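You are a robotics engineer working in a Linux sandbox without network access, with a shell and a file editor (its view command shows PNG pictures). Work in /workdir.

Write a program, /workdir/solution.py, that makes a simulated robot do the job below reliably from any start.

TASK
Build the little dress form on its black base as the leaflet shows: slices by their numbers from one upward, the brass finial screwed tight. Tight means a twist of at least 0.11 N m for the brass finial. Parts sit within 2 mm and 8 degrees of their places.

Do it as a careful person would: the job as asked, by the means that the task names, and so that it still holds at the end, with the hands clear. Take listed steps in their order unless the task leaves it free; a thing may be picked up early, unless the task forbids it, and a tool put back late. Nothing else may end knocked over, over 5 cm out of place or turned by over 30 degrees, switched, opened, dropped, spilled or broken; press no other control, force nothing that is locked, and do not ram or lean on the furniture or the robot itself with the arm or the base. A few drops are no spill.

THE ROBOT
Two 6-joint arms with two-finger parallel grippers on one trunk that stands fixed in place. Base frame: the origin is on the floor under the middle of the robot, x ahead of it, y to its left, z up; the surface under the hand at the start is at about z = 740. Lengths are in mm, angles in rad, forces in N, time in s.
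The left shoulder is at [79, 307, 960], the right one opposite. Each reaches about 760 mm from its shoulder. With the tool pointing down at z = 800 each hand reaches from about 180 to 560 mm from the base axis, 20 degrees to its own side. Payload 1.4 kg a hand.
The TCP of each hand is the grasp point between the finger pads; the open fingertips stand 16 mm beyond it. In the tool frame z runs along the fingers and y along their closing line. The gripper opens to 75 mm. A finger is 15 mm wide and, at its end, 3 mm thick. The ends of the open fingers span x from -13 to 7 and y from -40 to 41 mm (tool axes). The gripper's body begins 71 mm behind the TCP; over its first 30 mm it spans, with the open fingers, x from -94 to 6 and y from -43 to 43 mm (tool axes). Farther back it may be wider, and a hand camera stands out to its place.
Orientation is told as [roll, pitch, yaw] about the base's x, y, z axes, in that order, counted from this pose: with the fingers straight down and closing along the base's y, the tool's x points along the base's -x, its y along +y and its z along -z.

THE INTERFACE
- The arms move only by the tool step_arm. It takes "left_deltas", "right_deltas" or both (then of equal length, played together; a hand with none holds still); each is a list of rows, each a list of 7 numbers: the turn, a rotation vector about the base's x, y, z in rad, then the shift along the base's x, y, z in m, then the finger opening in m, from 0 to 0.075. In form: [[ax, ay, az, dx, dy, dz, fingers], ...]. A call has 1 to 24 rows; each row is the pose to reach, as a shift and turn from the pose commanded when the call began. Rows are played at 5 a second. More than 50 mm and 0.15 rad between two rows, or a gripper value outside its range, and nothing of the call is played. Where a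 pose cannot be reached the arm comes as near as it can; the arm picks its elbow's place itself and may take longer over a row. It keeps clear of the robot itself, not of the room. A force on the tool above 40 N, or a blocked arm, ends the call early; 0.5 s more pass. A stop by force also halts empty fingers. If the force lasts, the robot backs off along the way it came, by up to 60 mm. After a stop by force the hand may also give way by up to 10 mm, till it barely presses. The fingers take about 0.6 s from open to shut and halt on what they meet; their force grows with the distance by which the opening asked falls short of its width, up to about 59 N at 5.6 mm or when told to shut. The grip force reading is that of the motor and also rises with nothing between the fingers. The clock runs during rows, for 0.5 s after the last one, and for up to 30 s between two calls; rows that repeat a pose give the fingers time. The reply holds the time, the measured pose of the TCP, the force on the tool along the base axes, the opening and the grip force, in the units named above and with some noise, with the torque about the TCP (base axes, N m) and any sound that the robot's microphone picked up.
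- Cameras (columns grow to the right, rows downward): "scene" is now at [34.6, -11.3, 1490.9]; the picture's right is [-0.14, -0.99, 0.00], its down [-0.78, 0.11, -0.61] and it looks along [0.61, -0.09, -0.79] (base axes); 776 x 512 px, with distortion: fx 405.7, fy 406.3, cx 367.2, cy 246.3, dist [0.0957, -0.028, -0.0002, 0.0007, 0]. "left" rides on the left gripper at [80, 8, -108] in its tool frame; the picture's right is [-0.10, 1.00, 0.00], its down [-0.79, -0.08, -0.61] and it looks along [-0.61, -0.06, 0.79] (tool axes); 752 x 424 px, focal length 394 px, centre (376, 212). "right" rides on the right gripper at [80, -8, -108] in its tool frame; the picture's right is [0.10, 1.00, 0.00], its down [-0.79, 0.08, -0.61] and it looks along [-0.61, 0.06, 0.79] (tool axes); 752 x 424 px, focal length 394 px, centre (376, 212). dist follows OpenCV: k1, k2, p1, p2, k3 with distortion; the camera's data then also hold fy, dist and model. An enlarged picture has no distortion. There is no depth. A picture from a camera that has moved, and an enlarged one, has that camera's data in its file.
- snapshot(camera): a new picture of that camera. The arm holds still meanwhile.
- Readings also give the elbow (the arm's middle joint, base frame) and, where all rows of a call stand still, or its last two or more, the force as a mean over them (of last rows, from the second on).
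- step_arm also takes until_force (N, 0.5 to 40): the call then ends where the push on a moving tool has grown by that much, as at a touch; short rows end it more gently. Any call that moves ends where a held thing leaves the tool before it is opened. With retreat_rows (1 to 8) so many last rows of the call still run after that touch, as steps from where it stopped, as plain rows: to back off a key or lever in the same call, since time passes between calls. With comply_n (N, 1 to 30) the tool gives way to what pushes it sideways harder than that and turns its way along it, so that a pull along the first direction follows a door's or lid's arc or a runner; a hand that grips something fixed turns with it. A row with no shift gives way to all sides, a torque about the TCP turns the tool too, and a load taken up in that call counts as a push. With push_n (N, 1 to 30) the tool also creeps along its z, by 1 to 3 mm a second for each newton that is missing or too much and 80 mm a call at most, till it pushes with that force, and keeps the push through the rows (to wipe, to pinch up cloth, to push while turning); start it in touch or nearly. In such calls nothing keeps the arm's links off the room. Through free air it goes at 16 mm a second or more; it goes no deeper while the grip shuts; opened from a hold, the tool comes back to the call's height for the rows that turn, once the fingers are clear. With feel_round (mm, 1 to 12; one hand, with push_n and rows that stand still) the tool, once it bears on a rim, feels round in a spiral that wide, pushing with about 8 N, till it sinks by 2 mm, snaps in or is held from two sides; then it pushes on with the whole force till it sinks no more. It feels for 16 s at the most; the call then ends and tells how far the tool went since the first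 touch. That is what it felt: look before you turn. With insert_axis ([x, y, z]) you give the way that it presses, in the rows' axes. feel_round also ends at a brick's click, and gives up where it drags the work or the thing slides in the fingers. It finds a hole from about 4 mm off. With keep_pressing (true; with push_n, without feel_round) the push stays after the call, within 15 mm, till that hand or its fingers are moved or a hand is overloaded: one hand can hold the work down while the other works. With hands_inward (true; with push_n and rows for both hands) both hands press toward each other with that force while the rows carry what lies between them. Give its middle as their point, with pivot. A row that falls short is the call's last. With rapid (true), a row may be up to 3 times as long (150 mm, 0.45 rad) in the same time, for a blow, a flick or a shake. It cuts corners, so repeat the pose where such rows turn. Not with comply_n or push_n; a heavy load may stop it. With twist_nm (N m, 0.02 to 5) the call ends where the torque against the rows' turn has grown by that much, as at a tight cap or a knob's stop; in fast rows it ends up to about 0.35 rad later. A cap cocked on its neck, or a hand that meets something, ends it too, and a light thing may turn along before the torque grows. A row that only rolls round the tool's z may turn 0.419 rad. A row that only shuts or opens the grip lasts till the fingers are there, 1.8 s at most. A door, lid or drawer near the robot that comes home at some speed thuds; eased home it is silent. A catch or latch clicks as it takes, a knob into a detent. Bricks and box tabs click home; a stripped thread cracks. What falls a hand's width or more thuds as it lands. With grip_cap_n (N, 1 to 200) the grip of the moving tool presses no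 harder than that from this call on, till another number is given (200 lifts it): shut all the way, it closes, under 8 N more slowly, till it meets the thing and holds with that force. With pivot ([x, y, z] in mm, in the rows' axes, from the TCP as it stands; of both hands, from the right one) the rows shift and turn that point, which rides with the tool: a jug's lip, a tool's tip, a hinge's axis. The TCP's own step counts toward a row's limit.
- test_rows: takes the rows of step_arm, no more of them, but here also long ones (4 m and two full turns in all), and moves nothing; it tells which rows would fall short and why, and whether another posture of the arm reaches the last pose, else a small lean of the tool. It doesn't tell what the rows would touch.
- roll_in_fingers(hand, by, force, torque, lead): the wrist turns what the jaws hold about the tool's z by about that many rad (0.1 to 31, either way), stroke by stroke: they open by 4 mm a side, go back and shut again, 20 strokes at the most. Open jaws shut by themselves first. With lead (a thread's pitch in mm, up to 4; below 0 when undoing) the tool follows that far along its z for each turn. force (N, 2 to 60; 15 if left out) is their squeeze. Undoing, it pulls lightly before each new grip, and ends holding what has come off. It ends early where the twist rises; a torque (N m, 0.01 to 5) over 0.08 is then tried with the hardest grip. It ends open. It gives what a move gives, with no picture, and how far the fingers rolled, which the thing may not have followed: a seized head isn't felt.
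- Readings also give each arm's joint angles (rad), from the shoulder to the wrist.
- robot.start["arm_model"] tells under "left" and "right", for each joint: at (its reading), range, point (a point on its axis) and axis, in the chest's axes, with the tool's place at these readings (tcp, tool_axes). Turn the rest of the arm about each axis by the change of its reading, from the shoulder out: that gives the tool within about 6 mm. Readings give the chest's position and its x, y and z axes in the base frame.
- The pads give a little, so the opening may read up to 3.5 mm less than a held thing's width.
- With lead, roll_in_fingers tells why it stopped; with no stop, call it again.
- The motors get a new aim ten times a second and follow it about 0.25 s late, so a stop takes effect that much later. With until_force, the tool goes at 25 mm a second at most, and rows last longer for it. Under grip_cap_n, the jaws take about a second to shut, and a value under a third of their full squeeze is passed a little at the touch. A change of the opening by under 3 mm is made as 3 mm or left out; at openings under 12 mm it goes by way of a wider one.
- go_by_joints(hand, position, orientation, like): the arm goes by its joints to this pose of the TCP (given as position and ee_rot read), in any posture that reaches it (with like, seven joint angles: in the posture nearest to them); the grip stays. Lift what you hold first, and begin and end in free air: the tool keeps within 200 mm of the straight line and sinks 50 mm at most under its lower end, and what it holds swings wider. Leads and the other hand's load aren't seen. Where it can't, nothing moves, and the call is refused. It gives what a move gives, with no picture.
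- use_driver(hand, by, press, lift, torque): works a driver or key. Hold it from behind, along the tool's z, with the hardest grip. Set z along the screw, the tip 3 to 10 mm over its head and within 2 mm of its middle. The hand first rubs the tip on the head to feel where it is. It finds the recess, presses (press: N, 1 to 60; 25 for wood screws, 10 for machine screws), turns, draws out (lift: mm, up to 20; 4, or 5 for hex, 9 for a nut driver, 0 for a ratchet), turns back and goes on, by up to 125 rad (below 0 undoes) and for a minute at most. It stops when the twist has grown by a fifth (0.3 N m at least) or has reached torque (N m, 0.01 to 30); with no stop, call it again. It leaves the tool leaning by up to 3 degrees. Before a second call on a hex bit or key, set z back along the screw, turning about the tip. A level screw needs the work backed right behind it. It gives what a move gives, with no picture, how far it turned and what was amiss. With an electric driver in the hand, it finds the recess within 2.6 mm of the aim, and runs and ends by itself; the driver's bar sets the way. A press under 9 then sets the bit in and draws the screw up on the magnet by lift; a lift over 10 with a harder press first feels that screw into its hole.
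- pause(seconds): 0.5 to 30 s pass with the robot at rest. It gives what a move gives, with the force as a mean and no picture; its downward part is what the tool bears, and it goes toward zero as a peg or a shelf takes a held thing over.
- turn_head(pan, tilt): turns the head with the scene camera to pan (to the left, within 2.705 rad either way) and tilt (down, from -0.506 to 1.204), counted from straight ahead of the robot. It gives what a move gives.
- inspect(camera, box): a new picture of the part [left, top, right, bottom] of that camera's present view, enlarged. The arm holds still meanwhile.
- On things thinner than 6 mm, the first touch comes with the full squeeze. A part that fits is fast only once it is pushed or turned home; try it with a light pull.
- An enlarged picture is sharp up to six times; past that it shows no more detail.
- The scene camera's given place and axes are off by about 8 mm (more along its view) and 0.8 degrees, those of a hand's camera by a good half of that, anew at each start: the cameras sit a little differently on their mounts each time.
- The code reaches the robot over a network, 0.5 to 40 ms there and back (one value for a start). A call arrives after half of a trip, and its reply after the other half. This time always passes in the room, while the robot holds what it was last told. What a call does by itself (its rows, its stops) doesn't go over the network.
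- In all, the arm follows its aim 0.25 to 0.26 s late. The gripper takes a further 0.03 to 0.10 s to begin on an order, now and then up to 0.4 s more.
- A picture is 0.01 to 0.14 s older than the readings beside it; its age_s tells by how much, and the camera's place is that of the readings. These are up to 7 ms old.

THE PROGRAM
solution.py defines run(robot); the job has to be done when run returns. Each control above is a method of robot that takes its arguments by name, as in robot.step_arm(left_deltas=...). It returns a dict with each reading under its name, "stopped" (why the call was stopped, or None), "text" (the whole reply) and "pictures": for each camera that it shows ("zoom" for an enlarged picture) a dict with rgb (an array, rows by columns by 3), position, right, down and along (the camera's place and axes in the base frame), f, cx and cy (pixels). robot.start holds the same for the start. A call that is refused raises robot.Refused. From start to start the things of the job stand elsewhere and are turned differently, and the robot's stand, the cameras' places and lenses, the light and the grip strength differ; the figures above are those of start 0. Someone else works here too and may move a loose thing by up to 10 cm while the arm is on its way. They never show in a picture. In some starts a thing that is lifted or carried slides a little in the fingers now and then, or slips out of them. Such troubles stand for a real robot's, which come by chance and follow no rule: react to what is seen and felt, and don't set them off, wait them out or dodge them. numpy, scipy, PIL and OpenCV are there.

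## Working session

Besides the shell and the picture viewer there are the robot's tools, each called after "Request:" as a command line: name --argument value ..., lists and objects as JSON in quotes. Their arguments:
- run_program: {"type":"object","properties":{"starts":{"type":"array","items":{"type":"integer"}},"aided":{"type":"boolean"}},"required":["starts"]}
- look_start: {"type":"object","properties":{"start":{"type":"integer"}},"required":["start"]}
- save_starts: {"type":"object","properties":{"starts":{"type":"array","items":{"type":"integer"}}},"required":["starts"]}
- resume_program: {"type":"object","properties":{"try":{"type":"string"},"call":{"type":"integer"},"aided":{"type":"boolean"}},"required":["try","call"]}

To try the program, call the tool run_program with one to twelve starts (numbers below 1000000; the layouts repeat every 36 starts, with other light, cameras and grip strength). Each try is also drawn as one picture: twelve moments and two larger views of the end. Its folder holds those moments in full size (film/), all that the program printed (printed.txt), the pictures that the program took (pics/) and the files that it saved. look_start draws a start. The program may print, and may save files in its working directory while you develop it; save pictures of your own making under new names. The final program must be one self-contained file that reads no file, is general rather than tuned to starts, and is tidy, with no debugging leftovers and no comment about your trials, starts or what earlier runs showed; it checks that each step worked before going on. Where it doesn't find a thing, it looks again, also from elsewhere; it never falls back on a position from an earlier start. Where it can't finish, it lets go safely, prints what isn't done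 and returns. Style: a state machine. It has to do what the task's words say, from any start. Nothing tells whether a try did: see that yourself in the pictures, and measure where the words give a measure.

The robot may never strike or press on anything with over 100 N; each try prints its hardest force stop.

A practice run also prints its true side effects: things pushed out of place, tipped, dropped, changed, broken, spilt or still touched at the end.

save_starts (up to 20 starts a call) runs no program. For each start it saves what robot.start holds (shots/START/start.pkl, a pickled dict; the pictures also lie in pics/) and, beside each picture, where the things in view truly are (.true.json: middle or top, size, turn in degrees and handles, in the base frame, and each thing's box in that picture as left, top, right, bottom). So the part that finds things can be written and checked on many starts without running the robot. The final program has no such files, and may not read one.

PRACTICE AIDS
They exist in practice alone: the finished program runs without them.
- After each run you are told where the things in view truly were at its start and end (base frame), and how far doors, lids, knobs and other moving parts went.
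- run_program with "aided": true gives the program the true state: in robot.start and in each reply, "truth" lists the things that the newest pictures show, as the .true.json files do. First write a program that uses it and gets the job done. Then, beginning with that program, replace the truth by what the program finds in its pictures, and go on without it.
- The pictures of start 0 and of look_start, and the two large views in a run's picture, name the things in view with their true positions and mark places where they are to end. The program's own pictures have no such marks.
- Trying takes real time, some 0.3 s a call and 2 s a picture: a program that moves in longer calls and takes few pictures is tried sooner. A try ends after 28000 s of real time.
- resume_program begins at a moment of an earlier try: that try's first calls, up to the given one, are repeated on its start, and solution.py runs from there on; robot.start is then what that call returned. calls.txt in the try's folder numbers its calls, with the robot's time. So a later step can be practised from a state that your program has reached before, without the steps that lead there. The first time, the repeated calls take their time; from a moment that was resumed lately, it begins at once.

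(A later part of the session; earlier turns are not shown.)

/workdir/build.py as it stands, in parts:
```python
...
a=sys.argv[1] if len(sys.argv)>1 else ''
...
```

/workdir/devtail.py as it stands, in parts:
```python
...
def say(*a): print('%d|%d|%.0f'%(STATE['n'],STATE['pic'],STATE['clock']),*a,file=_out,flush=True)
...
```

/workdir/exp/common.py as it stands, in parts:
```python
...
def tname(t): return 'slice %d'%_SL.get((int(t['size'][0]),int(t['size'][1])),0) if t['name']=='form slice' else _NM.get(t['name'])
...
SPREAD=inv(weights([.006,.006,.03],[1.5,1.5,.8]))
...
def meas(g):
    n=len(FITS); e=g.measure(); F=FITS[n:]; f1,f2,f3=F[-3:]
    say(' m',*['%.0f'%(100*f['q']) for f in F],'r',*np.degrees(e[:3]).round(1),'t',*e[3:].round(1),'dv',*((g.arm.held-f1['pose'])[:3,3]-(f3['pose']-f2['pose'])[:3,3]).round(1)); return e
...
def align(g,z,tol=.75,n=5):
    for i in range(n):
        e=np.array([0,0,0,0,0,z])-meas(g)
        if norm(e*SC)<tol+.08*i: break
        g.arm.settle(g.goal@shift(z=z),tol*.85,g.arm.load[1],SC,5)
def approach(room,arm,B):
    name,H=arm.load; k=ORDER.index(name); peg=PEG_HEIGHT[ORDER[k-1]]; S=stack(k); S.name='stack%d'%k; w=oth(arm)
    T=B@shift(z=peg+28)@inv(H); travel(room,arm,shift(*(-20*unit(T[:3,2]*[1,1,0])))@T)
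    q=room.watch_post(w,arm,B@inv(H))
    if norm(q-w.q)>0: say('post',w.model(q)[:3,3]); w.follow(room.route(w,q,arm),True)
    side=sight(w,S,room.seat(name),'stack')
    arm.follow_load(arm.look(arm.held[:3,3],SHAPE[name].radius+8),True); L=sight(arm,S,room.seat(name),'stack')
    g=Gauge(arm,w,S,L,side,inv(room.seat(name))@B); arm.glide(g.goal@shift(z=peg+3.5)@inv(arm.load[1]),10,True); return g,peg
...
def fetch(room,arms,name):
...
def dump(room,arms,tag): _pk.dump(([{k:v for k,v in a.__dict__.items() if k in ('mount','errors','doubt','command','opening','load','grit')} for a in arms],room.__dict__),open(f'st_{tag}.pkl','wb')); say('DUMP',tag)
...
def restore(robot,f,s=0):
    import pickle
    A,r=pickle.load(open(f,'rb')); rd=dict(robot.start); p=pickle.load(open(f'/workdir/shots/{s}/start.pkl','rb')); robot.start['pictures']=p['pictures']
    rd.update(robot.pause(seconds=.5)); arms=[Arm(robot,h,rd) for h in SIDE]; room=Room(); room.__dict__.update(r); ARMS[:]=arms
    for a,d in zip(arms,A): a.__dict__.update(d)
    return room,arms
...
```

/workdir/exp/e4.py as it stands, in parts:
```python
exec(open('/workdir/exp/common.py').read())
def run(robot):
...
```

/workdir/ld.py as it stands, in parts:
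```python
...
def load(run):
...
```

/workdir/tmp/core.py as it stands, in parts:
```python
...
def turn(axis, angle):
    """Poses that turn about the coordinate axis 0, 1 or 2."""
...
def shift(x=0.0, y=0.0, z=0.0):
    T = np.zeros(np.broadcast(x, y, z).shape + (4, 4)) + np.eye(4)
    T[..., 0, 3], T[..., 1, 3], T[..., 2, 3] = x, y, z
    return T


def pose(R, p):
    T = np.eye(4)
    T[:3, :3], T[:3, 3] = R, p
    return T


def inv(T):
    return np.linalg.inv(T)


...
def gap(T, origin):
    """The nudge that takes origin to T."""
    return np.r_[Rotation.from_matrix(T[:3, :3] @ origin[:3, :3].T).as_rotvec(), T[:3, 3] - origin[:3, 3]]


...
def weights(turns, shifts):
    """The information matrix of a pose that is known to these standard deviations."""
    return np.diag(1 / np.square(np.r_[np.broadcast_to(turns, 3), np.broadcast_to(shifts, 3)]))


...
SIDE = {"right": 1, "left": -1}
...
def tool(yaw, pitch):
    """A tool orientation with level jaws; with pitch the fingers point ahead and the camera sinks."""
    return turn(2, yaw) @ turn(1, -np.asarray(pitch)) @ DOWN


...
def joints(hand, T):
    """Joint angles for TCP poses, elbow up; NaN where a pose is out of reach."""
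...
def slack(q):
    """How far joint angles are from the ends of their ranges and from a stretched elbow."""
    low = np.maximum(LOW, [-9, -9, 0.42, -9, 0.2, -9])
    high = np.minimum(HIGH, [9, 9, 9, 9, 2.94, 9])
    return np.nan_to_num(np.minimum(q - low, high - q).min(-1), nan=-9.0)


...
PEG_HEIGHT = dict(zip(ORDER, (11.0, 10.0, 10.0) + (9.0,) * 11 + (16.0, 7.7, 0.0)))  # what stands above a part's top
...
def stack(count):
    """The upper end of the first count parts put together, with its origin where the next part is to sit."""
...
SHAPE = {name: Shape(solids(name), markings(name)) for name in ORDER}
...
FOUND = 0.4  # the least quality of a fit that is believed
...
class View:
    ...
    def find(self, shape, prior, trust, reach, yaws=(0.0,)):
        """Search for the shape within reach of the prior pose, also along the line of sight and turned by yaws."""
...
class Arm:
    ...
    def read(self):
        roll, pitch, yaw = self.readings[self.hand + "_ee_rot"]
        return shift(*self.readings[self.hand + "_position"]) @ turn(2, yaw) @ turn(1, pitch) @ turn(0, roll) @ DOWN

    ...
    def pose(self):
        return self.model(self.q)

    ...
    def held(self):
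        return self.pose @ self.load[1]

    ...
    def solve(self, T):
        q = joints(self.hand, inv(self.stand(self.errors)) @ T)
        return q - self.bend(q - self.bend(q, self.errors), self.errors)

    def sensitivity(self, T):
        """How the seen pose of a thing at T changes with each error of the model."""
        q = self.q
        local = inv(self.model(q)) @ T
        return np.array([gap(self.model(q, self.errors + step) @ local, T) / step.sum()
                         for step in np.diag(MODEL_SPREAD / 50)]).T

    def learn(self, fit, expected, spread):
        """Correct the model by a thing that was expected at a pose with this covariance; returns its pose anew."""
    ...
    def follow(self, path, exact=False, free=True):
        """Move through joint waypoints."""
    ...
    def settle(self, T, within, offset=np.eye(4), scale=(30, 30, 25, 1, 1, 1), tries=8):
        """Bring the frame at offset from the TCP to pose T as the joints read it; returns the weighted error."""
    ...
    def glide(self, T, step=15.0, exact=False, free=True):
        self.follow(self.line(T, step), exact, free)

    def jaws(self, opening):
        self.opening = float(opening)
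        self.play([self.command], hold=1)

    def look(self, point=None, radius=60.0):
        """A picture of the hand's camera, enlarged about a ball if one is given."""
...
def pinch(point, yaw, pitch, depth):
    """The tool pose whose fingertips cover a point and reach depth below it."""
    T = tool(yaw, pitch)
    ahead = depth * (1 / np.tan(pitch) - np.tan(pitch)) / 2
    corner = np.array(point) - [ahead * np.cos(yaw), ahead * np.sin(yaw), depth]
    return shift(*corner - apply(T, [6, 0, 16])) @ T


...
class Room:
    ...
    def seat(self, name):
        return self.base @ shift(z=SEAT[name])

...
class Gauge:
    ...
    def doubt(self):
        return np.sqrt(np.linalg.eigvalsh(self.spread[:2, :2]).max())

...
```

```bash
cd /workdir; cat src/e_plan.py src/f_gauge.py; cat build.py devtail.py lg.sh show.py tmp/crop.py
```

```text
# ---------------------------------------------------------------- grips, obstacles and ways

PITCHES = np.radians([28, 34, 40, 46, 52, 56])
BACK_OFF = 80.0  # how far the hand stands back along its fingers before and after a grip
TRUNK = np.array([[-300.0, -470.0, 760.0], [165.0, 470.0, 900.0]])
FINGER_BALLS = np.array([[0, 1, 11, 7], [-2, 3, -2, 10], [-16, 3, -8, 9], [-6, 7, -22, 15], [-30, 5, -24, 13],
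                         [-8, 13, -48, 19], [-42, 12, -48, 20], [-74, 12, -56, 20]], float)
HAND_BALLS = np.array([[-16, -24, -84, 27], [-16, 24, -84, 27], [-72, -24, -84, 27], [-72, 24, -84, 27],
                       [-44, 0, -118, 38], [-44, 0, -166, 48], [22, 0, -108, 14], [52, 0, -112, 12]], float)
FOREARM_BALLS = np.array([[245, 0, 60, 52], [185, 0, 60, 45], [125, 0, 60, 45], [65, 0, 55, 50]], float)


@dataclass
class Grip:
    pose: np.ndarray  # of the TCP in the part's frame
    width: float
    opening: float
    cost: float


@dataclass
class Move:
    cost: float
    arm: Arm
    grip: Grip
    goal: np.ndarray  # where the part is to be let go
    final: bool  # whether that is its seat


def pinch(point, yaw, pitch, depth):
    """The tool pose whose fingertips cover a point and reach depth below it."""
    T = tool(yaw, pitch)
    ahead = depth * (1 / np.tan(pitch) - np.tan(pitch)) / 2
    corner = np.array(point) - [ahead * np.cos(yaw), ahead * np.sin(yaw), depth]
    return shift(*corner - apply(T, [6, 0, 16])) @ T


def grips(name):
    """Keyed parts are taken by the peg, face to face or slanted face to far corner; round ones by their wall."""
    spare = 11.0 if name == "stem" else 18.0
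    if name == "finial":
        holds = [(-0.5, yaw, 21.8, pitch) for yaw in (0, np.pi) for pitch in (-0.42, -0.22, 0.0, 0.22, 0.45, 0.7)]
        holds += [(4.15, yaw, 26.3, pitch) for yaw in (-np.pi / 2, np.pi / 2) for pitch in np.linspace(0.1, 0.8, 6)]
        return [Grip(inv(LYING) @ shift(x, 0, 10.9) @ tool(yaw, pitch) @ shift(z=-10.5), width, width + spare,
                     2 * (pitch + 0.25) ** 2) for x, yaw, width, pitch in holds]
    if name in ("neck", "disc"):
        height, depth, width = (10.0, 6.0, 30.0) if name == "neck" else (5.0, 4.0, 32.0)
        holds = [((0, 0, height), yaw, depth, width, 0.0) for yaw in np.radians(np.arange(0, 360, 15))]
    else:
        height, slant = HEIGHT[name] + 5.0, np.radians(20.5)
        holds = [((0, 0, height), yaw, 3.8, 12.0, 0.6) for yaw in (0, np.pi)]
        holds += [((-1.4 * side, 2.2, height), yaw - side * slant, 3.8, 21.5, 0.0)
                  for side in (-1, 1) for yaw in (-np.pi / 2, np.pi / 2)]
    return [Grip(pinch(point, yaw, pitch, depth), width, width + spare, cost + 8 * (pitch - 0.66) ** 2)
            for point, yaw, depth, width, cost in holds for pitch in PITCHES]


def part_balls(name, T):
    """Balls of (x, y, z, radius) that cover a part."""
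    shape = SHAPE[name]
    half = np.ptp(shape.points, axis=0) / 2
    radius = max(half[1], half[2]) + 2
    reach = max(half[0] - half[1], 0)
    return np.array([[*apply(T, shape.middle + [x, 0, 0]), radius] for x in ({-reach, 0, reach})])


def arm_balls(arm, Q, opening, load=None, tips=True):
    """Balls that cover the forearm, the hand and its load: their centres for each row of joint angles, and radii."""
    jaws = np.concatenate([(FINGER_BALLS[0 if tips else 3:] + [0, opening / 2, 0, 0]) * [1, s, 1, 1] for s in (1, -1)])
    balls = np.concatenate([jaws, HAND_BALLS, [[84, -8 * SIDE[arm.hand], -113, 20]]]
                           + ([part_balls(*load)] if load else []))
    frames = arm.frames(np.atleast_2d(Q))
    centres = [points[:, :3] @ frame[:, :3, :3].swapaxes(1, 2) + frame[:, None, :3, 3]
               for points, frame in ((balls, frames[6]), (FOREARM_BALLS, frames[2]))]
    return np.concatenate(centres, 1), np.r_[balls[:, 3], FOREARM_BALLS[:, 3]]


def part_posts(name, T):
    """Upright cylinders of (x, y, radius, top) that cover a part."""
    shape = SHAPE[name]
    top = apply(T, shape.points)[:, 2].max()
    if lean(T) > 0.3:
        return [[*apply(T, shape.middle)[:2], shape.radius, top]]
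    half = np.ptp(shape.points, axis=0) / 2
    reach = max(half[0] - half[1], 0)
    posts = [[*apply(T, shape.middle + [x, 0, 0])[:2], half[1] + 1, T[2, 3] + HEIGHT[name]] for x in {-reach, 0, reach}]
    return posts + [[T[0, 3], T[1, 3], 4.0 if name == "neck" else 13.0, top]]


class Room:
    """What stands where, and the room that this leaves to the arms."""

    def __init__(self):
        self.base = None
        self.loose = {}  # poses of the parts that lie on the table
        self.doubt = {}  # of those poses, in mm
        self.built = 1  # how many parts of ORDER stand, the base among them
        self.fixtures = np.zeros((0, 4))
        self.spots = np.zeros((0, 2))  # places on the table top that are far enough from its edges

    def seat(self, name):
        return self.base @ shift(z=SEAT[name])

    def posts(self, without=(), built=None):
        things = [(name, T) for name, T in self.loose.items() if name not in without]
        things += [(name, self.seat(name)) for name in ORDER[:built or self.built] if name not in without]
        return np.concatenate([self.fixtures] + [part_posts(name, T) for name, T in things])

    @staticmethod
    def clearance(arm, Q, posts, opening, load=None, tips=True, other=None):
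        """The least distance from the arm and its load to anything, for each row of joint angles."""
        centres, radii = arm_balls(arm, Q, opening, load, tips)
        aside = np.hypot(centres[..., :1] - posts[:, 0], centres[..., 1:2] - posts[:, 1]) - posts[:, 2]
        above = centres[..., 2:] - posts[:, 3]
        things = np.hypot(np.maximum(aside, 0), np.maximum(above, 0)).min(-1)
        trunk = norm(np.maximum(np.maximum(TRUNK[0] - centres, centres - TRUNK[1]), 0))
        column = np.hypot(norm(centres[..., :2] - shoulder(arm.hand)[:2]), np.maximum(centres[..., 2] - 980, 0)) - 90
        nearest = np.minimum(np.minimum(things, centres[..., 2] - TABLE), np.minimum(trunk, column))
        if other is not None:
            nearest = np.minimum(nearest, (norm(centres[:, :, None] - other[0].reshape(-1, 3))
                                           - np.tile(other[1], len(other[0])) - 25).min(-1))
        return np.nan_to_num((nearest - radii).min(-1), nan=-99.0)

    def route(self, arm, goal, other):
        """Joint waypoints from where the arm is to the goal, by way of up to two free poses."""
        posts, start, balls = self.posts(), arm.q, arm_balls(other, other.q, other.opening, other.load)

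        def room(Q):
            return self.clearance(arm, Q, posts, arm.opening, arm.load, other=balls)

        def leg(a, b):
            return np.linspace(a, b, int((abs(b - a) * [1.5, 1.5, 1.2, 1, 1, 1]).max() / 0.05) + 2)

        def clear(a, b):
            Q = leg(a, b)
            away = np.minimum(norm(Q - start), norm(Q - goal))
            return (room(Q) > np.minimum(ends + 60 * away, wanted)).all()

        ends = min(room([start, goal]).min() - 2, 20)
        random = np.random.default_rng(0)
        pool = np.concatenate([(start + (goal - start) * random.random((600, 1)) + random.normal(0, spread, (600, 6)))
                               for spread in (0.15, 0.3, 0.5)])
        pool = pool[slack(pool) > 0.08]
        pool = pool[(arm.model(pool)[:, 2, 2] < 0.1) & (room(pool) > 30)]
        pool = pool[np.argsort(norm(pool - start) + norm(pool - goal))]
        for wanted in (28, 14):
            stops = [] if clear(start, goal) else None
            firsts, lasts = [], []
            for q in pool[:0 if stops == [] else 400]:
                first, last = clear(start, q), clear(q, goal)
                if first and last:
                    stops = [q]
                    break
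                firsts += [q] * int(first)
                lasts += [q] * int(last)
            if stops is None:
                stops = next(([a, b] for a in firsts[:15] for b in lasts[:15] if clear(a, b)), None)
            if stops is not None:
                corners = [start] + stops + [goal]
                return np.concatenate([leg(a, b)[::-2][::-1] for a, b in zip(corners, corners[1:])])
        raise Trouble(f"no free way for the {arm.hand} arm")

    def grip_costs(self, arm, T, options, posts, back=BACK_OFF, rise=35.0):
        """For each grip, how awkward it is to take or leave a part at T; infinite where it cannot be done."""
        at = T @ np.array([grip.pose for grip in options])
        Q = arm.solve(np.stack([at, at @ shift(z=-back / 2), at @ shift(z=-back), shift(z=rise) @ at], 1))
        spare = np.minimum(slack(Q).min(1), slack(Q[:, 0]) - 0.02)
        costs = np.full(len(options), np.inf)
        for i in np.nonzero(spare > 0.06)[0]:
            room = self.clearance(arm, Q[i], posts, options[i].opening, tips=False).min()
            if room > 5:
                costs[i] = options[i].cost + 4 * max(0.3 - spare[i], 0) + max(22 - room, 0) / 12
        return costs

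    def seat_costs(self, arm, name, options):
        """For each grip, how awkward it is to seat the part, and the seat turned as suits that grip best."""
        posts, seat = self.posts([name], ORDER.index(name)), self.seat(name)
        seats = seat @ turn(2, np.radians(np.arange(0, 360, 15) if name in ROUND else [0]))
        costs = np.array([self.grip_costs(arm, T, options, posts, 40, 42) for T in seats])
        if name == "finial":  # its first turn is made in the same grip
            costs = np.max([np.roll(costs, k, 0) for k in range(5)], 0)
        return costs.min(0), seats[costs.argmin(0)]

    def watch_post(self, watcher, arm, T):
        """Joint angles at which the idle arm sees a seat across the line of sight of the tool that works at T."""
        grid = np.meshgrid([240, 300, 360, 420], [120, 200, 280, 360, 440], [-0.5, -0.25, 0, 0.25, 0.5])
        x, y, askew = (axis.ravel() for axis in grid)
        spots = np.c_[x, -SIDE[watcher.hand] * y, np.full(len(x), max(T[2, 3] + 10, 890))]
        ray = T[:3, 3] - [0, 0, 25] - spots
        Q = watcher.solve(shift(*spots.T) @ tool(np.arctan2(ray[:, 1], ray[:, 0]) + askew,
                                                1.1 + np.arctan2(ray[:, 2], norm(ray[:, :2]))))
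        Q = np.concatenate([Q, [watcher.q]])
        cameras = watcher.model(Q) @ watcher.mount
        ray = T[:3, 3] - [0, 0, 25] - cameras[:, :3, 3]
        local = (ray[:, None] @ cameras[:, :3, :3])[:, 0] / norm(ray)[:, None]
        framed = (abs(local[:, 0]) < 0.56) & (local[:, 1] < -0.05) & (local[:, 1] > -0.33) & (local[:, 2] > 0)
        balls = arm_balls(arm, arm.solve(np.array([T, T @ shift(z=-40), shift(z=40) @ T])), 40)
        room = self.clearance(watcher, Q, self.posts(), watcher.opening, other=balls)
        across = abs(np.sin(np.arctan2(ray[:, 1], ray[:, 0]) - heading(T @ DOWN)))
        costs = (4 * (1 - across) + abs(norm(ray) - 400) / 200 + np.maximum(70 - room, 0) / 30 + abs(local[:, 0])
                 + 3 * abs(ray[:, 2]) / norm(ray) + 0.8 * (norm(Q - watcher.q) > 0))
        costs = np.where(framed & (slack(Q) > 0.1) & (room > 15), costs, np.inf)
        if not np.isfinite(costs).any():
            raise Trouble("no place from which to watch the seat")
        return Q[costs.argmin()]

    def showing(self, arm, watcher):
        """Joint angles that turn the underside of the held part towards the watcher's camera."""
        camera = watcher.pose @ watcher.mount
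        Q = np.random.default_rng(0).uniform([-0.5, -0.5, 0.8, -1.3, 0.4, -1.8], [1.3, 1.0, 2.4, 1.3, 2.7, 1.8], (60000, 6))
        part = inv(camera) @ chain(arm.hand, Q)[-1] @ arm.load[1]
        ray = unit(part[:, :3, 3])
        costs = (6 * (1 - (ray * part[:, :3, 2]).sum(1)) + abs(norm(part[:, :3, 3]) - 300) / 200 + norm(Q - arm.q) / 2)
        index = np.nonzero((abs(ray[:, 0]) < 0.55) & (ray[:, 1] < -0.05) & (ray[:, 1] > -0.35) & (ray[:, 2] > 0))[0]
        index = index[np.argsort(costs[index])[:200]]
        room = self.clearance(arm, Q[index], self.posts(), arm.opening, arm.load,
                              other=arm_balls(watcher, watcher.q, watcher.opening))
        return Q[index[(room > 45).argmax()]]

    def free_spots(self, name):
        """Places where a part can be put down in any direction, and how much room is left round it."""
        posts = self.posts([name])
        room = (norm(self.spots[:, None] - posts[:, :2]) - posts[:, 2]).min(1) - SHAPE[name].radius
        return self.spots[room > 10], room[room > 10]

    def direct_move(self, name, takes):
        """The best of the takes, given as (arm, grips, costs), that carries the part straight to its seat."""
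        moves = []
        for arm, options, taking in takes:
            seating, seats = self.seat_costs(arm, name, options)
            i = (taking + seating).argmin()
            moves.append(Move(taking[i] + seating[i], arm, options[i], seats[i], True))
        return min(moves, key=lambda move: move.cost)

    def staging_move(self, name, takes, arms, origin):
        """The best of the takes that puts the part down where a second grip can carry it to its seat."""
        posts, later = self.posts([name]), self.posts([name], ORDER.index(name))
        spots, room = self.free_spots(name)
        yaws = np.radians(np.arange(0, 360, 15))
        places = (shift(spots[:, :1], spots[:, 1:], TABLE) @ turn(2, yaws)).reshape(-1, 4, 4)
        places = places @ LYING if name == "finial" else places
        extra = np.repeat(np.maximum(50 - room, 0) / 40 + norm(spots - origin[:2]) / 600, len(yaws))

        def shortlist(choices):
            picked = {}
            for cost, a, i in sorted((cost, a, i) for a, choice in enumerate(choices) for i, cost in enumerate(choice[2])):
                if np.isfinite(cost) and len(picked) < 8:
                    picked.setdefault((a, i // 3), (cost, choices[a][0], choices[a][1][i]))
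            return list(picked.values())

        def guess(choices):
            return np.min([cost + 4 * np.maximum(0.5 - slack(joints(arm.hand, places @ grip.pose)), 0)
                           for cost, arm, grip in choices], 0)

        firsts = shortlist(takes)
        seconds = shortlist([(arm, grips(name), self.seat_costs(arm, name, grips(name))[0]) for arm in arms])
        best = Move(np.inf, None, None, None, False)
        if not (firsts and seconds and len(places)):
            return best
        guesses = extra + guess(firsts) + guess(seconds)
        for tried, k in enumerate(np.argsort(guesses)[:600]):
            if best.arm and (tried > 60 or guesses[k] > best.cost):
                break
            first = [cost + self.grip_costs(arm, places[k], [grip], posts)[0] for cost, arm, grip in firsts]
            second = min(cost + self.grip_costs(arm, places[k], [grip], later)[0] for cost, arm, grip in seconds)
            if min(first) + second + extra[k] < best.cost:
                best = Move(min(first) + second + extra[k], *firsts[np.argmin(first)][1:], places[k], False)
        return best

    def plan(self, name, arms, holder=None):
        """How to move a part that lies on the table, or that the holder has in its hand."""
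        if holder:
            takes = [(holder, [Grip(inv(holder.load[1]), holder.width, holder.width + 14, 0.0)], np.zeros(1))]
        else:
            takes = [(arm, grips(name), self.grip_costs(arm, self.loose[name], grips(name), self.posts([name])))
                     for arm in arms]
        move = self.direct_move(name, takes)
        if move.cost > (5 if holder else 3):
            staging = self.staging_move(name, takes, arms, (holder.held if holder else self.loose[name])[:3, 3])
            move = staging if staging.cost + 1 < move.cost else move
        if not np.isfinite(move.cost):
            raise Trouble(f"no way to bring the {name} to its seat")
        return move


# ---------------------------------------------------------------- measuring a held part against the stack

class Gauge:
    """Tracks the held part against the top of the stack, with the holder's camera and, from the side, the watcher's."""

    def __init__(self, arm, watcher, shape, top, side_top, twist):
        self.arm, self.watcher, self.shape = arm, watcher, shape
        self.top, self.side_top = top, side_top  # the seat as each of the two arms knows it
        self.twist, self.spread = twist, np.eye(3) * 1.5 ** 2

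    @property
    def goal(self):
        return self.top @ self.twist

    @property
    def error(self):
        """The nudge that takes the seat to the held part."""
        return gap(self.arm.held, self.goal)

    @property
    def doubt(self):
        return np.sqrt(np.linalg.eigvalsh(self.spread[:2, :2]).max())

    def fuse(self, place, scatter):
        surprise = place - self.top[:3, 3]
        excess = max(1.0, surprise @ inv(self.spread + scatter) @ surprise / 16)
        gain = self.spread @ inv(self.spread + scatter * excess)
        self.top = shift(*gain @ surprise) @ self.top
        self.spread = self.spread - gain @ self.spread

    def measure(self):
        arm, part = self.arm, SHAPE[self.arm.load[0]]
        self.spread = self.spread + np.eye(3) * 0.8 ** 2
        middle, radius = (arm.held[:3, 3] + self.top[:3, 3]) / 2, max(part.radius + 4, 34)
        view = arm.look(middle, radius)
        arm.follow_load(view)
        fit = view.find(self.shape, self.top, weights([0.008, 0.008, 0.02], 1.5), 3)
        self.fuse(fit.pose[:3, 3], view.scatter(fit))

        side = self.watcher.look(middle, radius)
        across = shift(*self.side_top[:3, 3] - self.top[:3, 3])
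        side.covers += [(shape, across @ T) for shape, T in view.covers]
        below = side.find(self.shape, self.side_top, weights([0.008, 0.008, 0.02], 1.0), 3)
        side.covers.append((self.shape, below.pose))
        above = side.find(part, shift(*below.pose[:3, 3] - self.top[:3, 3]) @ arm.held, weights(0.015, 2.0), 5)
        self.fuse(arm.held[:3, 3] - above.pose[:3, 3] + below.pose[:3, 3], side.scatter(above) + side.scatter(below))
        return self.error


import sys,glob
# usage: build.py [experiment.py]  -> solution.py (with dev logging), build.py final -> clean
src=''.join(open(f).read() for f in sorted(glob.glob('/workdir/src/*.py')))
open('/workdir/tmp/core.py','w').write(src)
a=sys.argv[1] if len(sys.argv)>1 else ''
if a=='final': open('/workdir/solution.py','w').write(src.rstrip()+'\n')
elif a!='core': open('/workdir/solution.py','w').write(src+(open(a).read() if a else '')+open('/workdir/devtail.py').read())

# ---- dev tail
import pickle as _pk, time as _tm, traceback as _tb
np.set_printoptions(precision=2,suppress=True,linewidth=200)
LOG=[]; FITS=[]; STATE=dict(n=0,pic=0,clock=0.,truth=None)
class _Rec:
    def __init__(s,r): s.r=r; s.start=r.start; s.Refused=r.Refused
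    def __getattr__(s,name):
        def f(**k):
            r=getattr(s.r,name)(**k); STATE['n']+=1; STATE['clock']=r.get('clock',STATE['clock'])
            for p in r.get('pictures',{}).values(): STATE['pic']+=1; p['pic']=STATE['pic']
            if 'truth' in r and r['truth']: STATE['truth']=r['truth']
            LOG.append(dict(n=STATE['n'],name=name,args=k,r={a:b for a,b in r.items() if a!='pictures'},pics={c:{a:b for a,b in p.items() if a!='rgb'} for c,p in r.get('pictures',{}).items()}))
            for l in r.get('text','').split('\n'):
                if any(w in l for w in ('sound','heard','click','thud','crack','reach','stopped','microph')): say('TEXT',l)
            return r
        return f
_out=open('dev.txt','w')
def say(*a): print('%d|%d|%.0f'%(STATE['n'],STATE['pic'],STATE['clock']),*a,file=_out,flush=True)
_vi=View.__init__
def _init(s,picture,*a,**k): _vi(s,picture,*a,**k); s.pic=picture.get('pic',0)
View.__init__=_init
def _name(shape): return next((k for k,v in SHAPE.items() if v is shape),getattr(shape,'name','fingers'))
def _wrap(fn):
    def g(s,shape,*a,**k):
        STATE['depth']=STATE.get('depth',0)+1
        try: r=fn(s,shape,*a,**k)
        finally: STATE['depth']-=1
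        if not STATE['depth']: FITS.append(dict(pic=s.pic,name=_name(shape),pose=r.pose,q=r.quality,info=r.information,length=r.length,camera=s.camera,f=s.f,c=s.centre,px=s.outline(shape,r.pose)[1].astype(np.float32),covers=[(_name(c),T) for c,T in s.covers],width=STATE.get('width'),args=a))
        return r
    return g
View.fit=_wrap(View.fit); View.find=_wrap(View.find)
_fg=fingers
def fingers(w): STATE['width']=w; return _fg(w)
_run=run
def run(robot):
    t=_tm.time()
    try: _run(_Rec(robot))
    except Exception: say(_tb.format_exc()); print('CRASH',_tb.format_exc()[-700:])
    finally: _pk.dump((LOG,FITS),open('log.pkl','wb')); say('real',round(_tm.time()-t),'cpu',round(_tm.process_time()))
#!/bin/bash
# lg.sh RUN [grep -v pattern]: compact dev log
d=$(ls -d /workdir/runs/$1* | tail -1); grep -v -e "${2:-zzzz}" -e '^ *[~^]*$' $d/dev.txt | cut -c1-170 | sed 's/  */ /g; s/\[ /[/g; s/\([0-9]\)\.\([] ]\)/\1\2/g'
"""show.py run pic [pic..] -> tmp/m1.png with fit overlays"""
import sys,glob,pickle,cv2,os,numpy as np
from mont import mont
def rundir(a): return sorted(glob.glob(f'/workdir/runs/{a}*'))[-1] if not os.path.isdir(a) else a
def files(d): return [None]+[f for f in sorted(glob.glob(d+'/pics/*.png'),key=lambda f:int(os.path.basename(f).split('_')[0])) if not os.path.basename(f).startswith('000')]
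if __name__=='__main__':
    d=rundir(sys.argv[1]); L,F=pickle.load(open(d+'/log.pkl','rb')); fs=files(d); ims=[]
    A=[a for a in sys.argv[2:] if '=' not in a]; O=dict(a.split('=') for a in sys.argv[2:] if '=' in a)
    for a in A:
        n=int(a.rstrip('r')); im=cv2.imread(fs[n]); im=(255*(im/255.)**float(O.get('g',.8))).astype(np.uint8); y=0; txt=[]
        last={f['name']:f for f in F if f['pic']==n}
        for i,f in enumerate(last.values()):
            col=[(0,0,255),(0,255,0),(255,0,255),(0,255,255),(255,80,0)][i%5]
            if not a.endswith('r'):
                for u in f['px']: cv2.circle(im,tuple(np.round(u*16).astype(int).tolist()),12,col,-1,cv2.LINE_AA,4)
            txt.append(('%s %.2f'%(f['name'],f['q']),col))
        if im.shape[1]==752: im=im[::-1,::-1].copy()
        for t,col in [(str(n),(255,255,255))]+txt[:6]: y+=22; cv2.putText(im,t,(5,y),0,.7,(0,0,0),4); cv2.putText(im,t,(5,y),0,.7,col,2)
        ims.append(im)
    cols=int(O.get('c',2 if len(ims)<=6 else 3)); mont(ims,'/workdir/tmp/m1.png',cols,float(O.get('s',.8 if cols<=2 else .6)))
import sys,pickle; sys.path[:0]=['/workdir/tmp','/workdir']
from core import *
from show import rundir,files
from mont import mont
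def load_view(run,n):
    d=rundir(run); L,F=pickle.load(open(d+'/log.pkl','rb')); fs=files(d); out=[]
    for f in F:
        if f['pic']==n: out.append(f)
    f=out[0]; pic=dict(rgb=cv2.imread(fs[n])[...,::-1].copy(),f=f['f'],cx=f['c'][0]+.5,cy=f['c'][1]+.5)
    return View(pic,f['camera']),out
def crop(v,shape,T,size=400,g=.75,flip=True,pad=1.1):
    u=v.outline(shape,T)[1]; c=(u.max(0)+u.min(0))/2; s=size/pad/(u.max(0)-u.min(0)).max(); sg=-1 if flip else 1
    M=np.array([[sg*s,0,size/2-sg*s*c[0]],[0,sg*s,size/2-sg*s*c[1]]]); im=cv2.warpAffine(v.rgb[...,::-1].copy(),M,(size,size),flags=cv2.INTER_CUBIC); im=(255*(im/255)**g).astype(np.uint8)
    for p in u: cv2.circle(im,tuple(np.round((M@[*p,1])*16).astype(int).tolist()),10,(0,0,255),-1,cv2.LINE_AA,4)
    return im
```

Request:
resume_program --try "017_start0" --call 574 --aided true

```text
start 0: the program ran to its end; ended at 720 s after 190 calls; force stops 0; side effects: df finial is still touched; picture: runs/018_start0/film.png
truly, at the start (base frame, mm): bun foot middle [355.0, 180.0, 754.0], turned 77.0 degrees; turned stem middle [620.0, -130.0, 762.0], turned 95.0 degrees; hem plate middle [651.0, -12.0, 751.0], turned -91.0 degrees; form slice middle [466.0, -406.0, 753.0], turned -106.0 degrees; form slice middle [369.0, -82.0, 753.0], turned -100.0 degrees; form slice middle [365.0, -382.0, 753.0], turned -70.0 degrees; form slice middle [595.0, 202.0, 753.0], turned 13.0 degrees; form slice middle [478.0, -263.0, 753.0], turned -94.0 degrees; form slice middle [569.0, 67.0, 753.0], turned -72.0 degrees; form slice middle [707.0, -431.0, 753.0], turned -52.0 degrees; form slice middle [465.0, 22.0, 753.0], turned -75.0 degrees; form slice middle [366.0, -201.0, 753.0], turned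 -61.0 degrees; shoulder piece middle [432.0, 330.0, 753.0], turned 111.0 degrees; form neck middle [544.0, -349.0, 757.0], turned 169.0 degrees; neck disc middle [564.0, -6.0, 744.0], turned -88.0 degrees; brass finial middle [414.0, -568.0, 750.0], turned 67.0 degrees
truly, at the end (base frame, mm): bun foot middle [495.0, -140.0, 773.0], turned -88.0 degrees; turned stem middle [495.0, -140.0, 799.0], turned -88.0 degrees; hem plate middle [496.0, -140.0, 822.0], turned -87.0 degrees; form slice middle [497.0, -139.0, 838.0], turned -88.0 degrees; form slice middle [497.0, -139.0, 856.0], turned -88.0 degrees; form slice middle [497.0, -138.0, 874.0], turned -88.0 degrees; form slice middle [496.0, -139.0, 892.0], turned -88.0 degrees; form slice middle [494.0, -139.0, 910.0], turned -89.0 degrees; form slice middle [494.0, -138.0, 928.0], turned -88.0 degrees; form slice middle [490.0, -139.0, 946.0], turned -89.0 degrees; form slice middle [490.0, -139.0, 964.0], turned -89.0 degrees; form slice middle [492.0, -138.0, 982.0], turned -89.0 degrees; shoulder piece middle [495.0, -139.0, 1000.0], turned -89.0 degrees; form neck middle [492.0, -138.0, 1030.0], turned -89.0 degrees; neck disc middle [493.0, -138.0, 1036.0], turned -18.0 degrees; brass finial middle [492.0, -138.0, 1060.0], turned 134.0 degrees
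```

```bash
cd /workdir; ./lg.sh 018 'near\|settle'
```

```text
1|0|490 ===== shoulder left -70.0 40.0 False 0.2
4|1|497 sight left shoulder q 0.85 [0.11 0.01 -1.02] [0.68 0.49 0.23]
6|2|498 sight left shoulder q 0.87 [0.01 -0.04 -0.71] [-0.07 1.64 0.41]
10|3|503 width 20.1
12|4|504 inhand q 0.81 [0.22 -0.03 0.14] [-0.23 -0.25 0.36]
15|4|512 put [-0 -0 0 1.64 -0.56 1.46]
19|5|516 ===== shoulder right 70.0 40.0 True 0.0
23|6|528 sight right shoulder q 0.85 [0.09 0.11 0.24] [1.36 1.16 0.32]
25|7|529 sight right shoulder q 0.85 [0.06 0.21 0.12] [0.48 0.82 0.02]
29|8|533 width 20.1
31|9|534 inhand q 0.88 [0.04 0.02 -0.09] [0.58 -0.82 -0.03]
32|9|539 post [420 120 1033]
35|10|547 sight left stack q 0.49 [0.26 -0.05 1.25] [-0.32 -0.54 -1.23]
37|12|547 sight right stack q 0.78 [0.01 -0.06 1.17] [-0.28 -0.78 -0.27]
40|14|549 m 80 74 56 74 r -0.1 0.0 -0.1 t -1.6 -0.1 11.1 dv -0.1 0.0 0.1
47|16|556 m 80 71 55 73 r -1.0 -0.1 0.0 t 0.8 -1.4 10.5 dv -0.1 -1.0 0.2
53|18|561 m 79 73 57 74 r -0.3 -0.1 -0.5 t 0.2 -0.2 9.5 dv -0.2 -0.6 0.2
56|20|563 m 82 74 57 71 r -0.5 0.0 -0.5 t -0.2 -0.2 5.5 dv 0.3 -0.7 -0.2
59|22|565 m 63 48 52 55 r -0.5 -0.0 -0.3 t -0.0 0.0 -0.1 dv 0.2 -0.1 -0.6
62|23|568 sight right placed q 0.77 [-0.04 -0.1 0.54] [-0.89 0.7 0.05]
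62|23|568 TRUE [([495.0, -139.0, 1000.0], -89.0, 0)]
62|23|568 DUMP shoulder
62|23|568 ===== neck right 150.0 40.0 True 0.0
64|24|574 sight right neck q 0.83 [-0.02 0.02 0.16] [-0.2 1.18 -0.27]
66|25|576 sight right neck q 0.87 [0.07 0.02 -0.01] [-0.57 -1.94 0.22]
72|26|583 width 29.3
74|27|584 inhand q 0.90 [0.09 0.02 0.03] [0.28 -0.52 -0.03]
78|28|600 socket q 0.80 -0.28739975454760397
79|28|606 post [300 120 1034.95]
81|29|611 sight left stack q 0.60 [0.21 0.13 0.78] [-1.06 -1.51 -0.46]
83|31|611 sight right stack q 0.77 [-0.02 -0.01 0.09] [0.01 -1.64 -0.9 ]
86|33|614 m 90 84 74 67 r 0.1 -0.0 -0.3 t 0.9 -2.6 11.4 dv 0.6 -0.7 -0.1
90|35|616 m 91 79 73 66 r 0.1 -0.0 0.2 t -0.5 0.8 11.4 dv -0.0 -0.7 0.2
93|37|618 m 94 73 71 67 r -0.1 -0.2 0.0 t -0.1 -0.0 11.1 dv 0.1 -0.7 0.1
96|39|620 m 86 80 60 72 r -0.1 -0.2 0.1 t 0.3 0.1 1.9 dv 0.1 -0.9 0.1
99|41|622 m 80 74 46 63 r 0.0 -0.3 0.2 t 0.5 0.5 0.2 dv 0.3 -0.0 -0.2
102|42|624 sight right placed q 0.66 [0.25 0.16 -0.34] [0.15 -1.17 0.25]
102|42|624 TRUE [([494.0, -139.0, 1021.0], -90.0, 0)]
102|42|624 DUMP neck
102|42|624 ===== disc right 75.0 40.0 True 0.0
105|43|633 sight right disc q 0.83 [0.01 -0.26 -0.01] [-0.05 0.22 0.28]
107|44|634 sight right disc q 0.84 [-0.04 -0.24 -0.01] [0.75 -1.94 0.56]
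114|45|643 width 30.0
116|46|644 inhand q 0.78 [0.43 0.06 -0.03] [-1.19 -0.42 0.14]
118|47|650 sight left stack q 0.49 [-0.02 0.08 0.6 ] [-0.56 -0.46 -0.13]
120|49|650 sight right stack q 0.74 [0.17 0.13 -0.34] [0.86 -0.53 -0.19]
123|51|652 m 72 81 55 70 r 0.2 -0.1 -0.2 t 2.1 -1.9 19.8 dv -0.1 -0.2 0.3
130|53|659 m 71 75 61 71 r 0.1 -0.2 0.0 t 2.0 0.7 16.9 dv 0.2 0.0 0.4
134|55|662 m 72 76 61 73 r -0.1 0.1 0.4 t 0.0 -0.2 17.3 dv 0.1 0.2 0.3
137|57|664 m 74 71 60 71 r -0.2 0.4 0.3 t 0.6 0.0 8.9 dv 0.0 0.0 0.3
140|59|666 m 74 78 60 75 r 0.1 -0.1 0.4 t 0.9 0.8 0.5 dv 0.6 1.1 -0.1
143|60|669 sight right placed q 0.44 [0.2 0.01 0.52] [-0.18 -0.74 0.32]
143|60|669 TRUE [([494.0, -139.0, 1027.0], -15.0, 0)]
143|60|669 DUMP disc
143|60|669 ===== finial right 0.0 90.0 True 0.9
145|61|674 sight right finial q 0.45 [-0.02 -0.04 -0.5 ] [-1.68 -0.9 0.02]
147|62|676 sight right finial q 0.48 [-0.02 -0.05 -0.34] [-0.41 -1.36 0.2 ]
150|63|679 width 20.9
152|64|680 inhand q 0.86 [0.3 0.02 -0.08] [-3.17 -0.02 -2.57]
155|65|687 sight left stack q 0.46 [-0.12 0.22 0.12] [-0.26 -0.37 -0.32]
157|67|687 sight right stack q 0.49 [0.03 -0.07 -0.02] [-0.8 2.24 -1.6 ]
160|69|689 m 66 72 50 48 r -0.3 1.1 -0.1 t 0.7 0.5 6.5 dv -2.3 -2.9 -2.1
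166|71|695 m 65 51 53 56 r 0.7 0.6 -0.1 t 0.6 0.5 7.4 dv -0.8 -1.3 -0.8
173|73|702 m 64 47 22 70 r 0.8 -0.8 -0.3 t 0.8 1.0 8.2 dv -0.3 -1.4 -4.8
178|75|706 m 64 62 21 66 r 0.4 -0.9 -0.4 t 0.2 0.9 7.7 dv -1.1 -2.2 -6.7
185|77|713 m 65 55 25 50 r 0.7 -0.7 -0.5 t 0.2 0.7 7.7 dv -0.5 -1.2 -2.6
190|77|720 DUMP over
190|77|720 real 295 cpu 23
```

View /workdir/runs/018_start0/film.png

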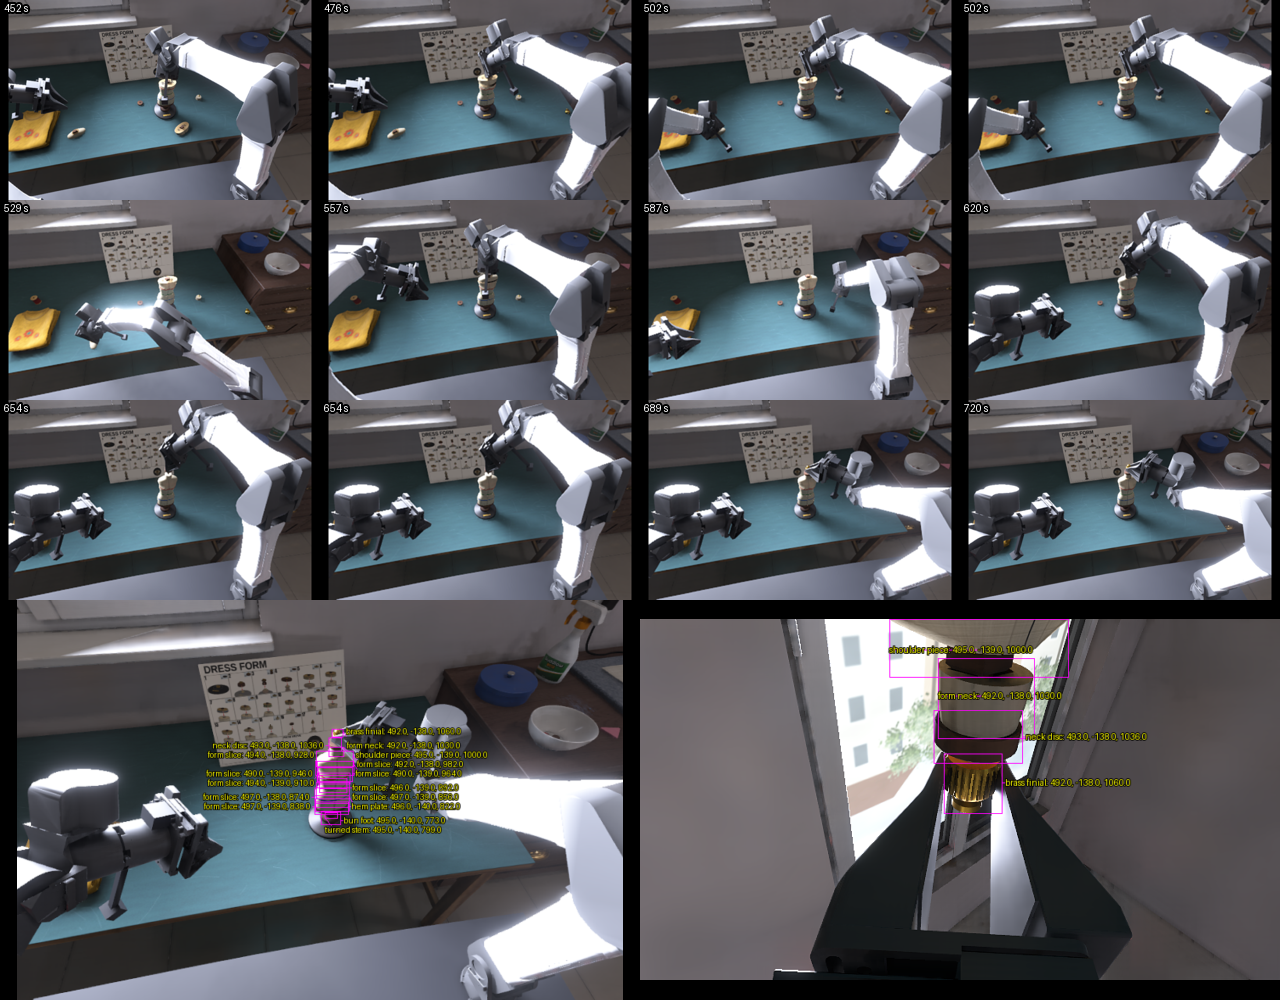

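```bash
cd /workdir
cat > tmp/t_stroke.py <<'E'
import sys; sys.path[:0]=['/workdir/tmp']
from core import *
for b in [(495,-140),(395,-90)]:
  for hand in SIDE:
    for p in (35,40,50,60,70,80,90,100):
        ys=np.radians(np.arange(-180,180,5))
        T=shift(*b,1040)@tool(ys,np.radians(p))@shift(z=-6)
        q=joints(hand,T); ok=slack(q)>.1
        s=''.join('#' if o else '.' for o in ok)
        print(b,hand,p,np.degrees(ys[ok]).round()[[0,-1]] if ok.any() else None,ok.sum()*5)
E
python3 tmp/t_stroke.py; python3 - <<'E'
import json,glob
for s in range(12):
    for f in glob.glob(f'/workdir/shots/{s}/pics/*scene*.true.json'):
        t=json.load(open(f)); t=t if isinstance(t,list) else t.get('things',t)
        print(s,[(x['name'],x['centre'],x['yaw']) for x in t if 'base' in x['name']])
E
```

```text
(495, -140) right 35 [-30.  70.] 105
(495, -140) right 40 [-35.  80.] 120
(495, -140) right 50 [-45.  85.] 135
(495, -140) right 60 [-45.  85.] 135
(495, -140) right 70 [-45.  90.] 140
(495, -140) right 80 [-35.  75.] 115
(495, -140) right 90 [-30.  70.] 105
(495, -140) right 100 [-20.  60.] 85
(495, -140) left 35 None 0
(495, -140) left 40 None 0
(495, -140) left 50 None 0
(495, -140) left 60 [-80. -10.] 75
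(495, -140) left 70 [-95.   0.] 100
(495, -140) left 80 [-105.   10.] 120
(495, -140) left 90 [-100.   10.] 115
(495, -140) left 100 [-105.   10.] 120
(395, -90) right 35 [-30.  95.] 130
(395, -90) right 40 [-35.  95.] 135
(395, -90) right 50 [-35. 100.] 140
(395, -90) right 60 [-35. 100.] 140
(395, -90) right 70 [-35. 100.] 140
(395, -90) right 80 [-20.  80.] 105
(395, -90) right 90 [-15.  80.] 100
(395, -90) right 100 [ 0. 65.] 70
(395, -90) left 35 [-80. -20.] 65
(395, -90) left 40 [-90.  -5.] 90
(395, -90) left 50 [-105.    5.] 115
(395, -90) left 60 [-110.   15.] 130
(395, -90) left 70 [-115.   15.] 135
(395, -90) left 80 [-105.    5.] 115
(395, -90) left 90 [-100.    0.] 105
(395, -90) left 100 [-100.    0.] 105
0 []
1 []
2 []
3 []
4 []
5 []
6 [('form base', [495.0, -140.0, 755.0], -90.0)]
7 [('form base', [395.0, -90.0, 755.0], -90.0)]
8 []
9 []
10 []
11 []
```

```bash
cd /workdir; cat > exp/e5.py <<'E'
exec(open('/workdir/exp/common.py').read())
def tt(tag):
    T={tname(t):t for t in STATE['truth']}
    say('TRUE',tag,*['%s %s y%d t%s|'%(k[:3]+k[-1],np.array(T[k]['centre'],int),T[k]['yaw'],T[k].get('tilt')) for k in ('finial','disc','neck','slice 9','slice 4','foot') if k in T])
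PITCH=np.radians(55)
def hold(X,yaw): return shift(*X[:3,3])@pinch((0,0,8.5),yaw,PITCH,5.0)
def swing(a,X,y0,y1,step,drop=0,exact=False,free=True):
    n=int(abs(y1-y0)/step)+1
    a.follow(a.solve(np.array([shift(z=-drop*k/n)@hold(X,y0+(y1-y0)*k/n) for k in range(1,n+1)])),exact,free)
def gauge(room,a,S,rise):
    X=room.seat('finial'); J=a.sensitivity(X); sp=SPREAD+J@a.doubt@J.T
    v=a.look(X[:3,3],36); v.covers.append((SHAPE['finial'],shift(z=rise)@X))
    f=v.find(S,X,inv(sp),7); v.covers[-1]=(S,f.pose)
    g=v.find(SHAPE['finial'],f.pose@shift(z=rise),weights(.01,[.3,.3,2]),3); d=gap(f.pose,X)
    say('gauge q %.2f %.2f'%(f.quality,g.quality),d[3:],'rise',(g.pose-f.pose)[:3,3])
    if f.quality>FOUND: f.pose=a.learn(f,X,sp)
    return f.pose,(g.pose-f.pose)[2,3]
def run(robot):
    room,arms=restore(robot,'/workdir/runs/018_start0/st_disc.pkl'); R,L=arms
    m=fetch(room,arms,'finial'); a=m.arm
    PEG_HEIGHT['disc']+=2.5; g,peg=approach(room,a,m.goal); align(g,peg+2.,.7); PEG_HEIGHT['disc']-=2.5; peg-=2.5; tt('over')
    e=g.error; a.glide(shift(*(np.array([0,0,peg-3])-e[3:]))@a.pose,2,True,False); meas(g); tt('down')
    P=shift(*a.held[:3,3]); T=a.pose
    a.follow(a.solve(np.array([shift(z=-k*.03)@P@turn(2,-k*.08)@inv(P)@T for k in range(1,13)])),True,False); meas(g); tt('turned')
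    a.jaws(a.width+20); a.load=None; a.glide(a.pose@shift(z=-12)); S=stack(16); S.name='stack16'
    X,rise=gauge(room,a,S,6.5); tt('free'); dump(room,arms,'caught')
    hi,lo=np.radians([75,-35]); a.glide(hold(X,lo),exact=True); X,rise=gauge(room,a,S,rise)
    swing(a,X,lo,(lo+hi)/2,.12,exact=True); X,rise=gauge(room,a,S,rise); y=(lo+hi)/2
    for i in range(5):
        swing(a,X,y,hi,.12,exact=True); X,rise=gauge(room,a,S,rise); G=shift(z=rise)@X; a.settle(hold(G,hi),1.2,tries=2); say('off',gap(a.pose,hold(G,hi))[3:])
        a.jaws(0); say('width',a.width); swing(a,G,hi,lo,.08,1.0); say('F',a.readings['right_wrist_force'],a.readings['right_torque']); a.look(X[:3,3],60); tt('held')
        a.jaws(42); y=lo; X,rise=gauge(room,a,S,rise); tt('stroke %d'%i)
    dump(room,arms,'five')
E
python3 build.py exp/e5.py
```

```text
(no output)
```

Request:
resume_program --try "018_start0" --call 717 --aided true

```text
start 0: the program ran to its end; ended at 800 s after 89 calls; force stops 0; side effects: none; picture: runs/019_start0/film.png
truly, at the start (base frame, mm): bun foot middle [355.0, 180.0, 754.0], turned 77.0 degrees; turned stem middle [620.0, -130.0, 762.0], turned 95.0 degrees; hem plate middle [651.0, -12.0, 751.0], turned -91.0 degrees; form slice middle [466.0, -406.0, 753.0], turned -106.0 degrees; form slice middle [369.0, -82.0, 753.0], turned -100.0 degrees; form slice middle [365.0, -382.0, 753.0], turned -70.0 degrees; form slice middle [595.0, 202.0, 753.0], turned 13.0 degrees; form slice middle [478.0, -263.0, 753.0], turned -94.0 degrees; form slice middle [569.0, 67.0, 753.0], turned -72.0 degrees; form slice middle [707.0, -431.0, 753.0], turned -52.0 degrees; form slice middle [465.0, 22.0, 753.0], turned -75.0 degrees; form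 slice middle [366.0, -201.0, 753.0], turned -61.0 degrees; shoulder piece middle [432.0, 330.0, 753.0], turned 111.0 degrees; form neck middle [544.0, -349.0, 757.0], turned 169.0 degrees; neck disc middle [564.0, -6.0, 744.0], turned -88.0 degrees; brass finial middle [414.0, -568.0, 750.0], turned 67.0 degrees
truly, at the end (base frame, mm): bun foot middle [495.0, -140.0, 773.0], turned -91.0 degrees; turned stem middle [495.0, -140.0, 799.0], turned -93.0 degrees; hem plate middle [495.0, -139.0, 822.0], turned -96.0 degrees; form slice middle [497.0, -139.0, 838.0], turned -97.0 degrees; form slice middle [497.0, -139.0, 856.0], turned -97.0 degrees; form slice middle [497.0, -138.0, 874.0], turned -98.0 degrees; form slice middle [496.0, -139.0, 892.0], turned -98.0 degrees; form slice middle [494.0, -138.0, 910.0], turned -100.0 degrees; form slice middle [494.0, -138.0, 928.0], turned -103.0 degrees; form slice middle [491.0, -137.0, 946.0], turned -106.0 degrees; form slice middle [492.0, -137.0, 964.0], turned -109.0 degrees; form slice middle [493.0, -137.0, 982.0], turned -112.0 degrees; shoulder piece middle [497.0, -138.0, 1000.0], turned -114.0 degrees; form neck middle [496.0, -137.0, 1021.0], turned -117.0 degrees; neck disc middle [495.0, -138.0, 1027.0], turned -42.0 degrees; brass finial middle [496.0, -137.0, 1049.0], turned -104.0 degrees
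```

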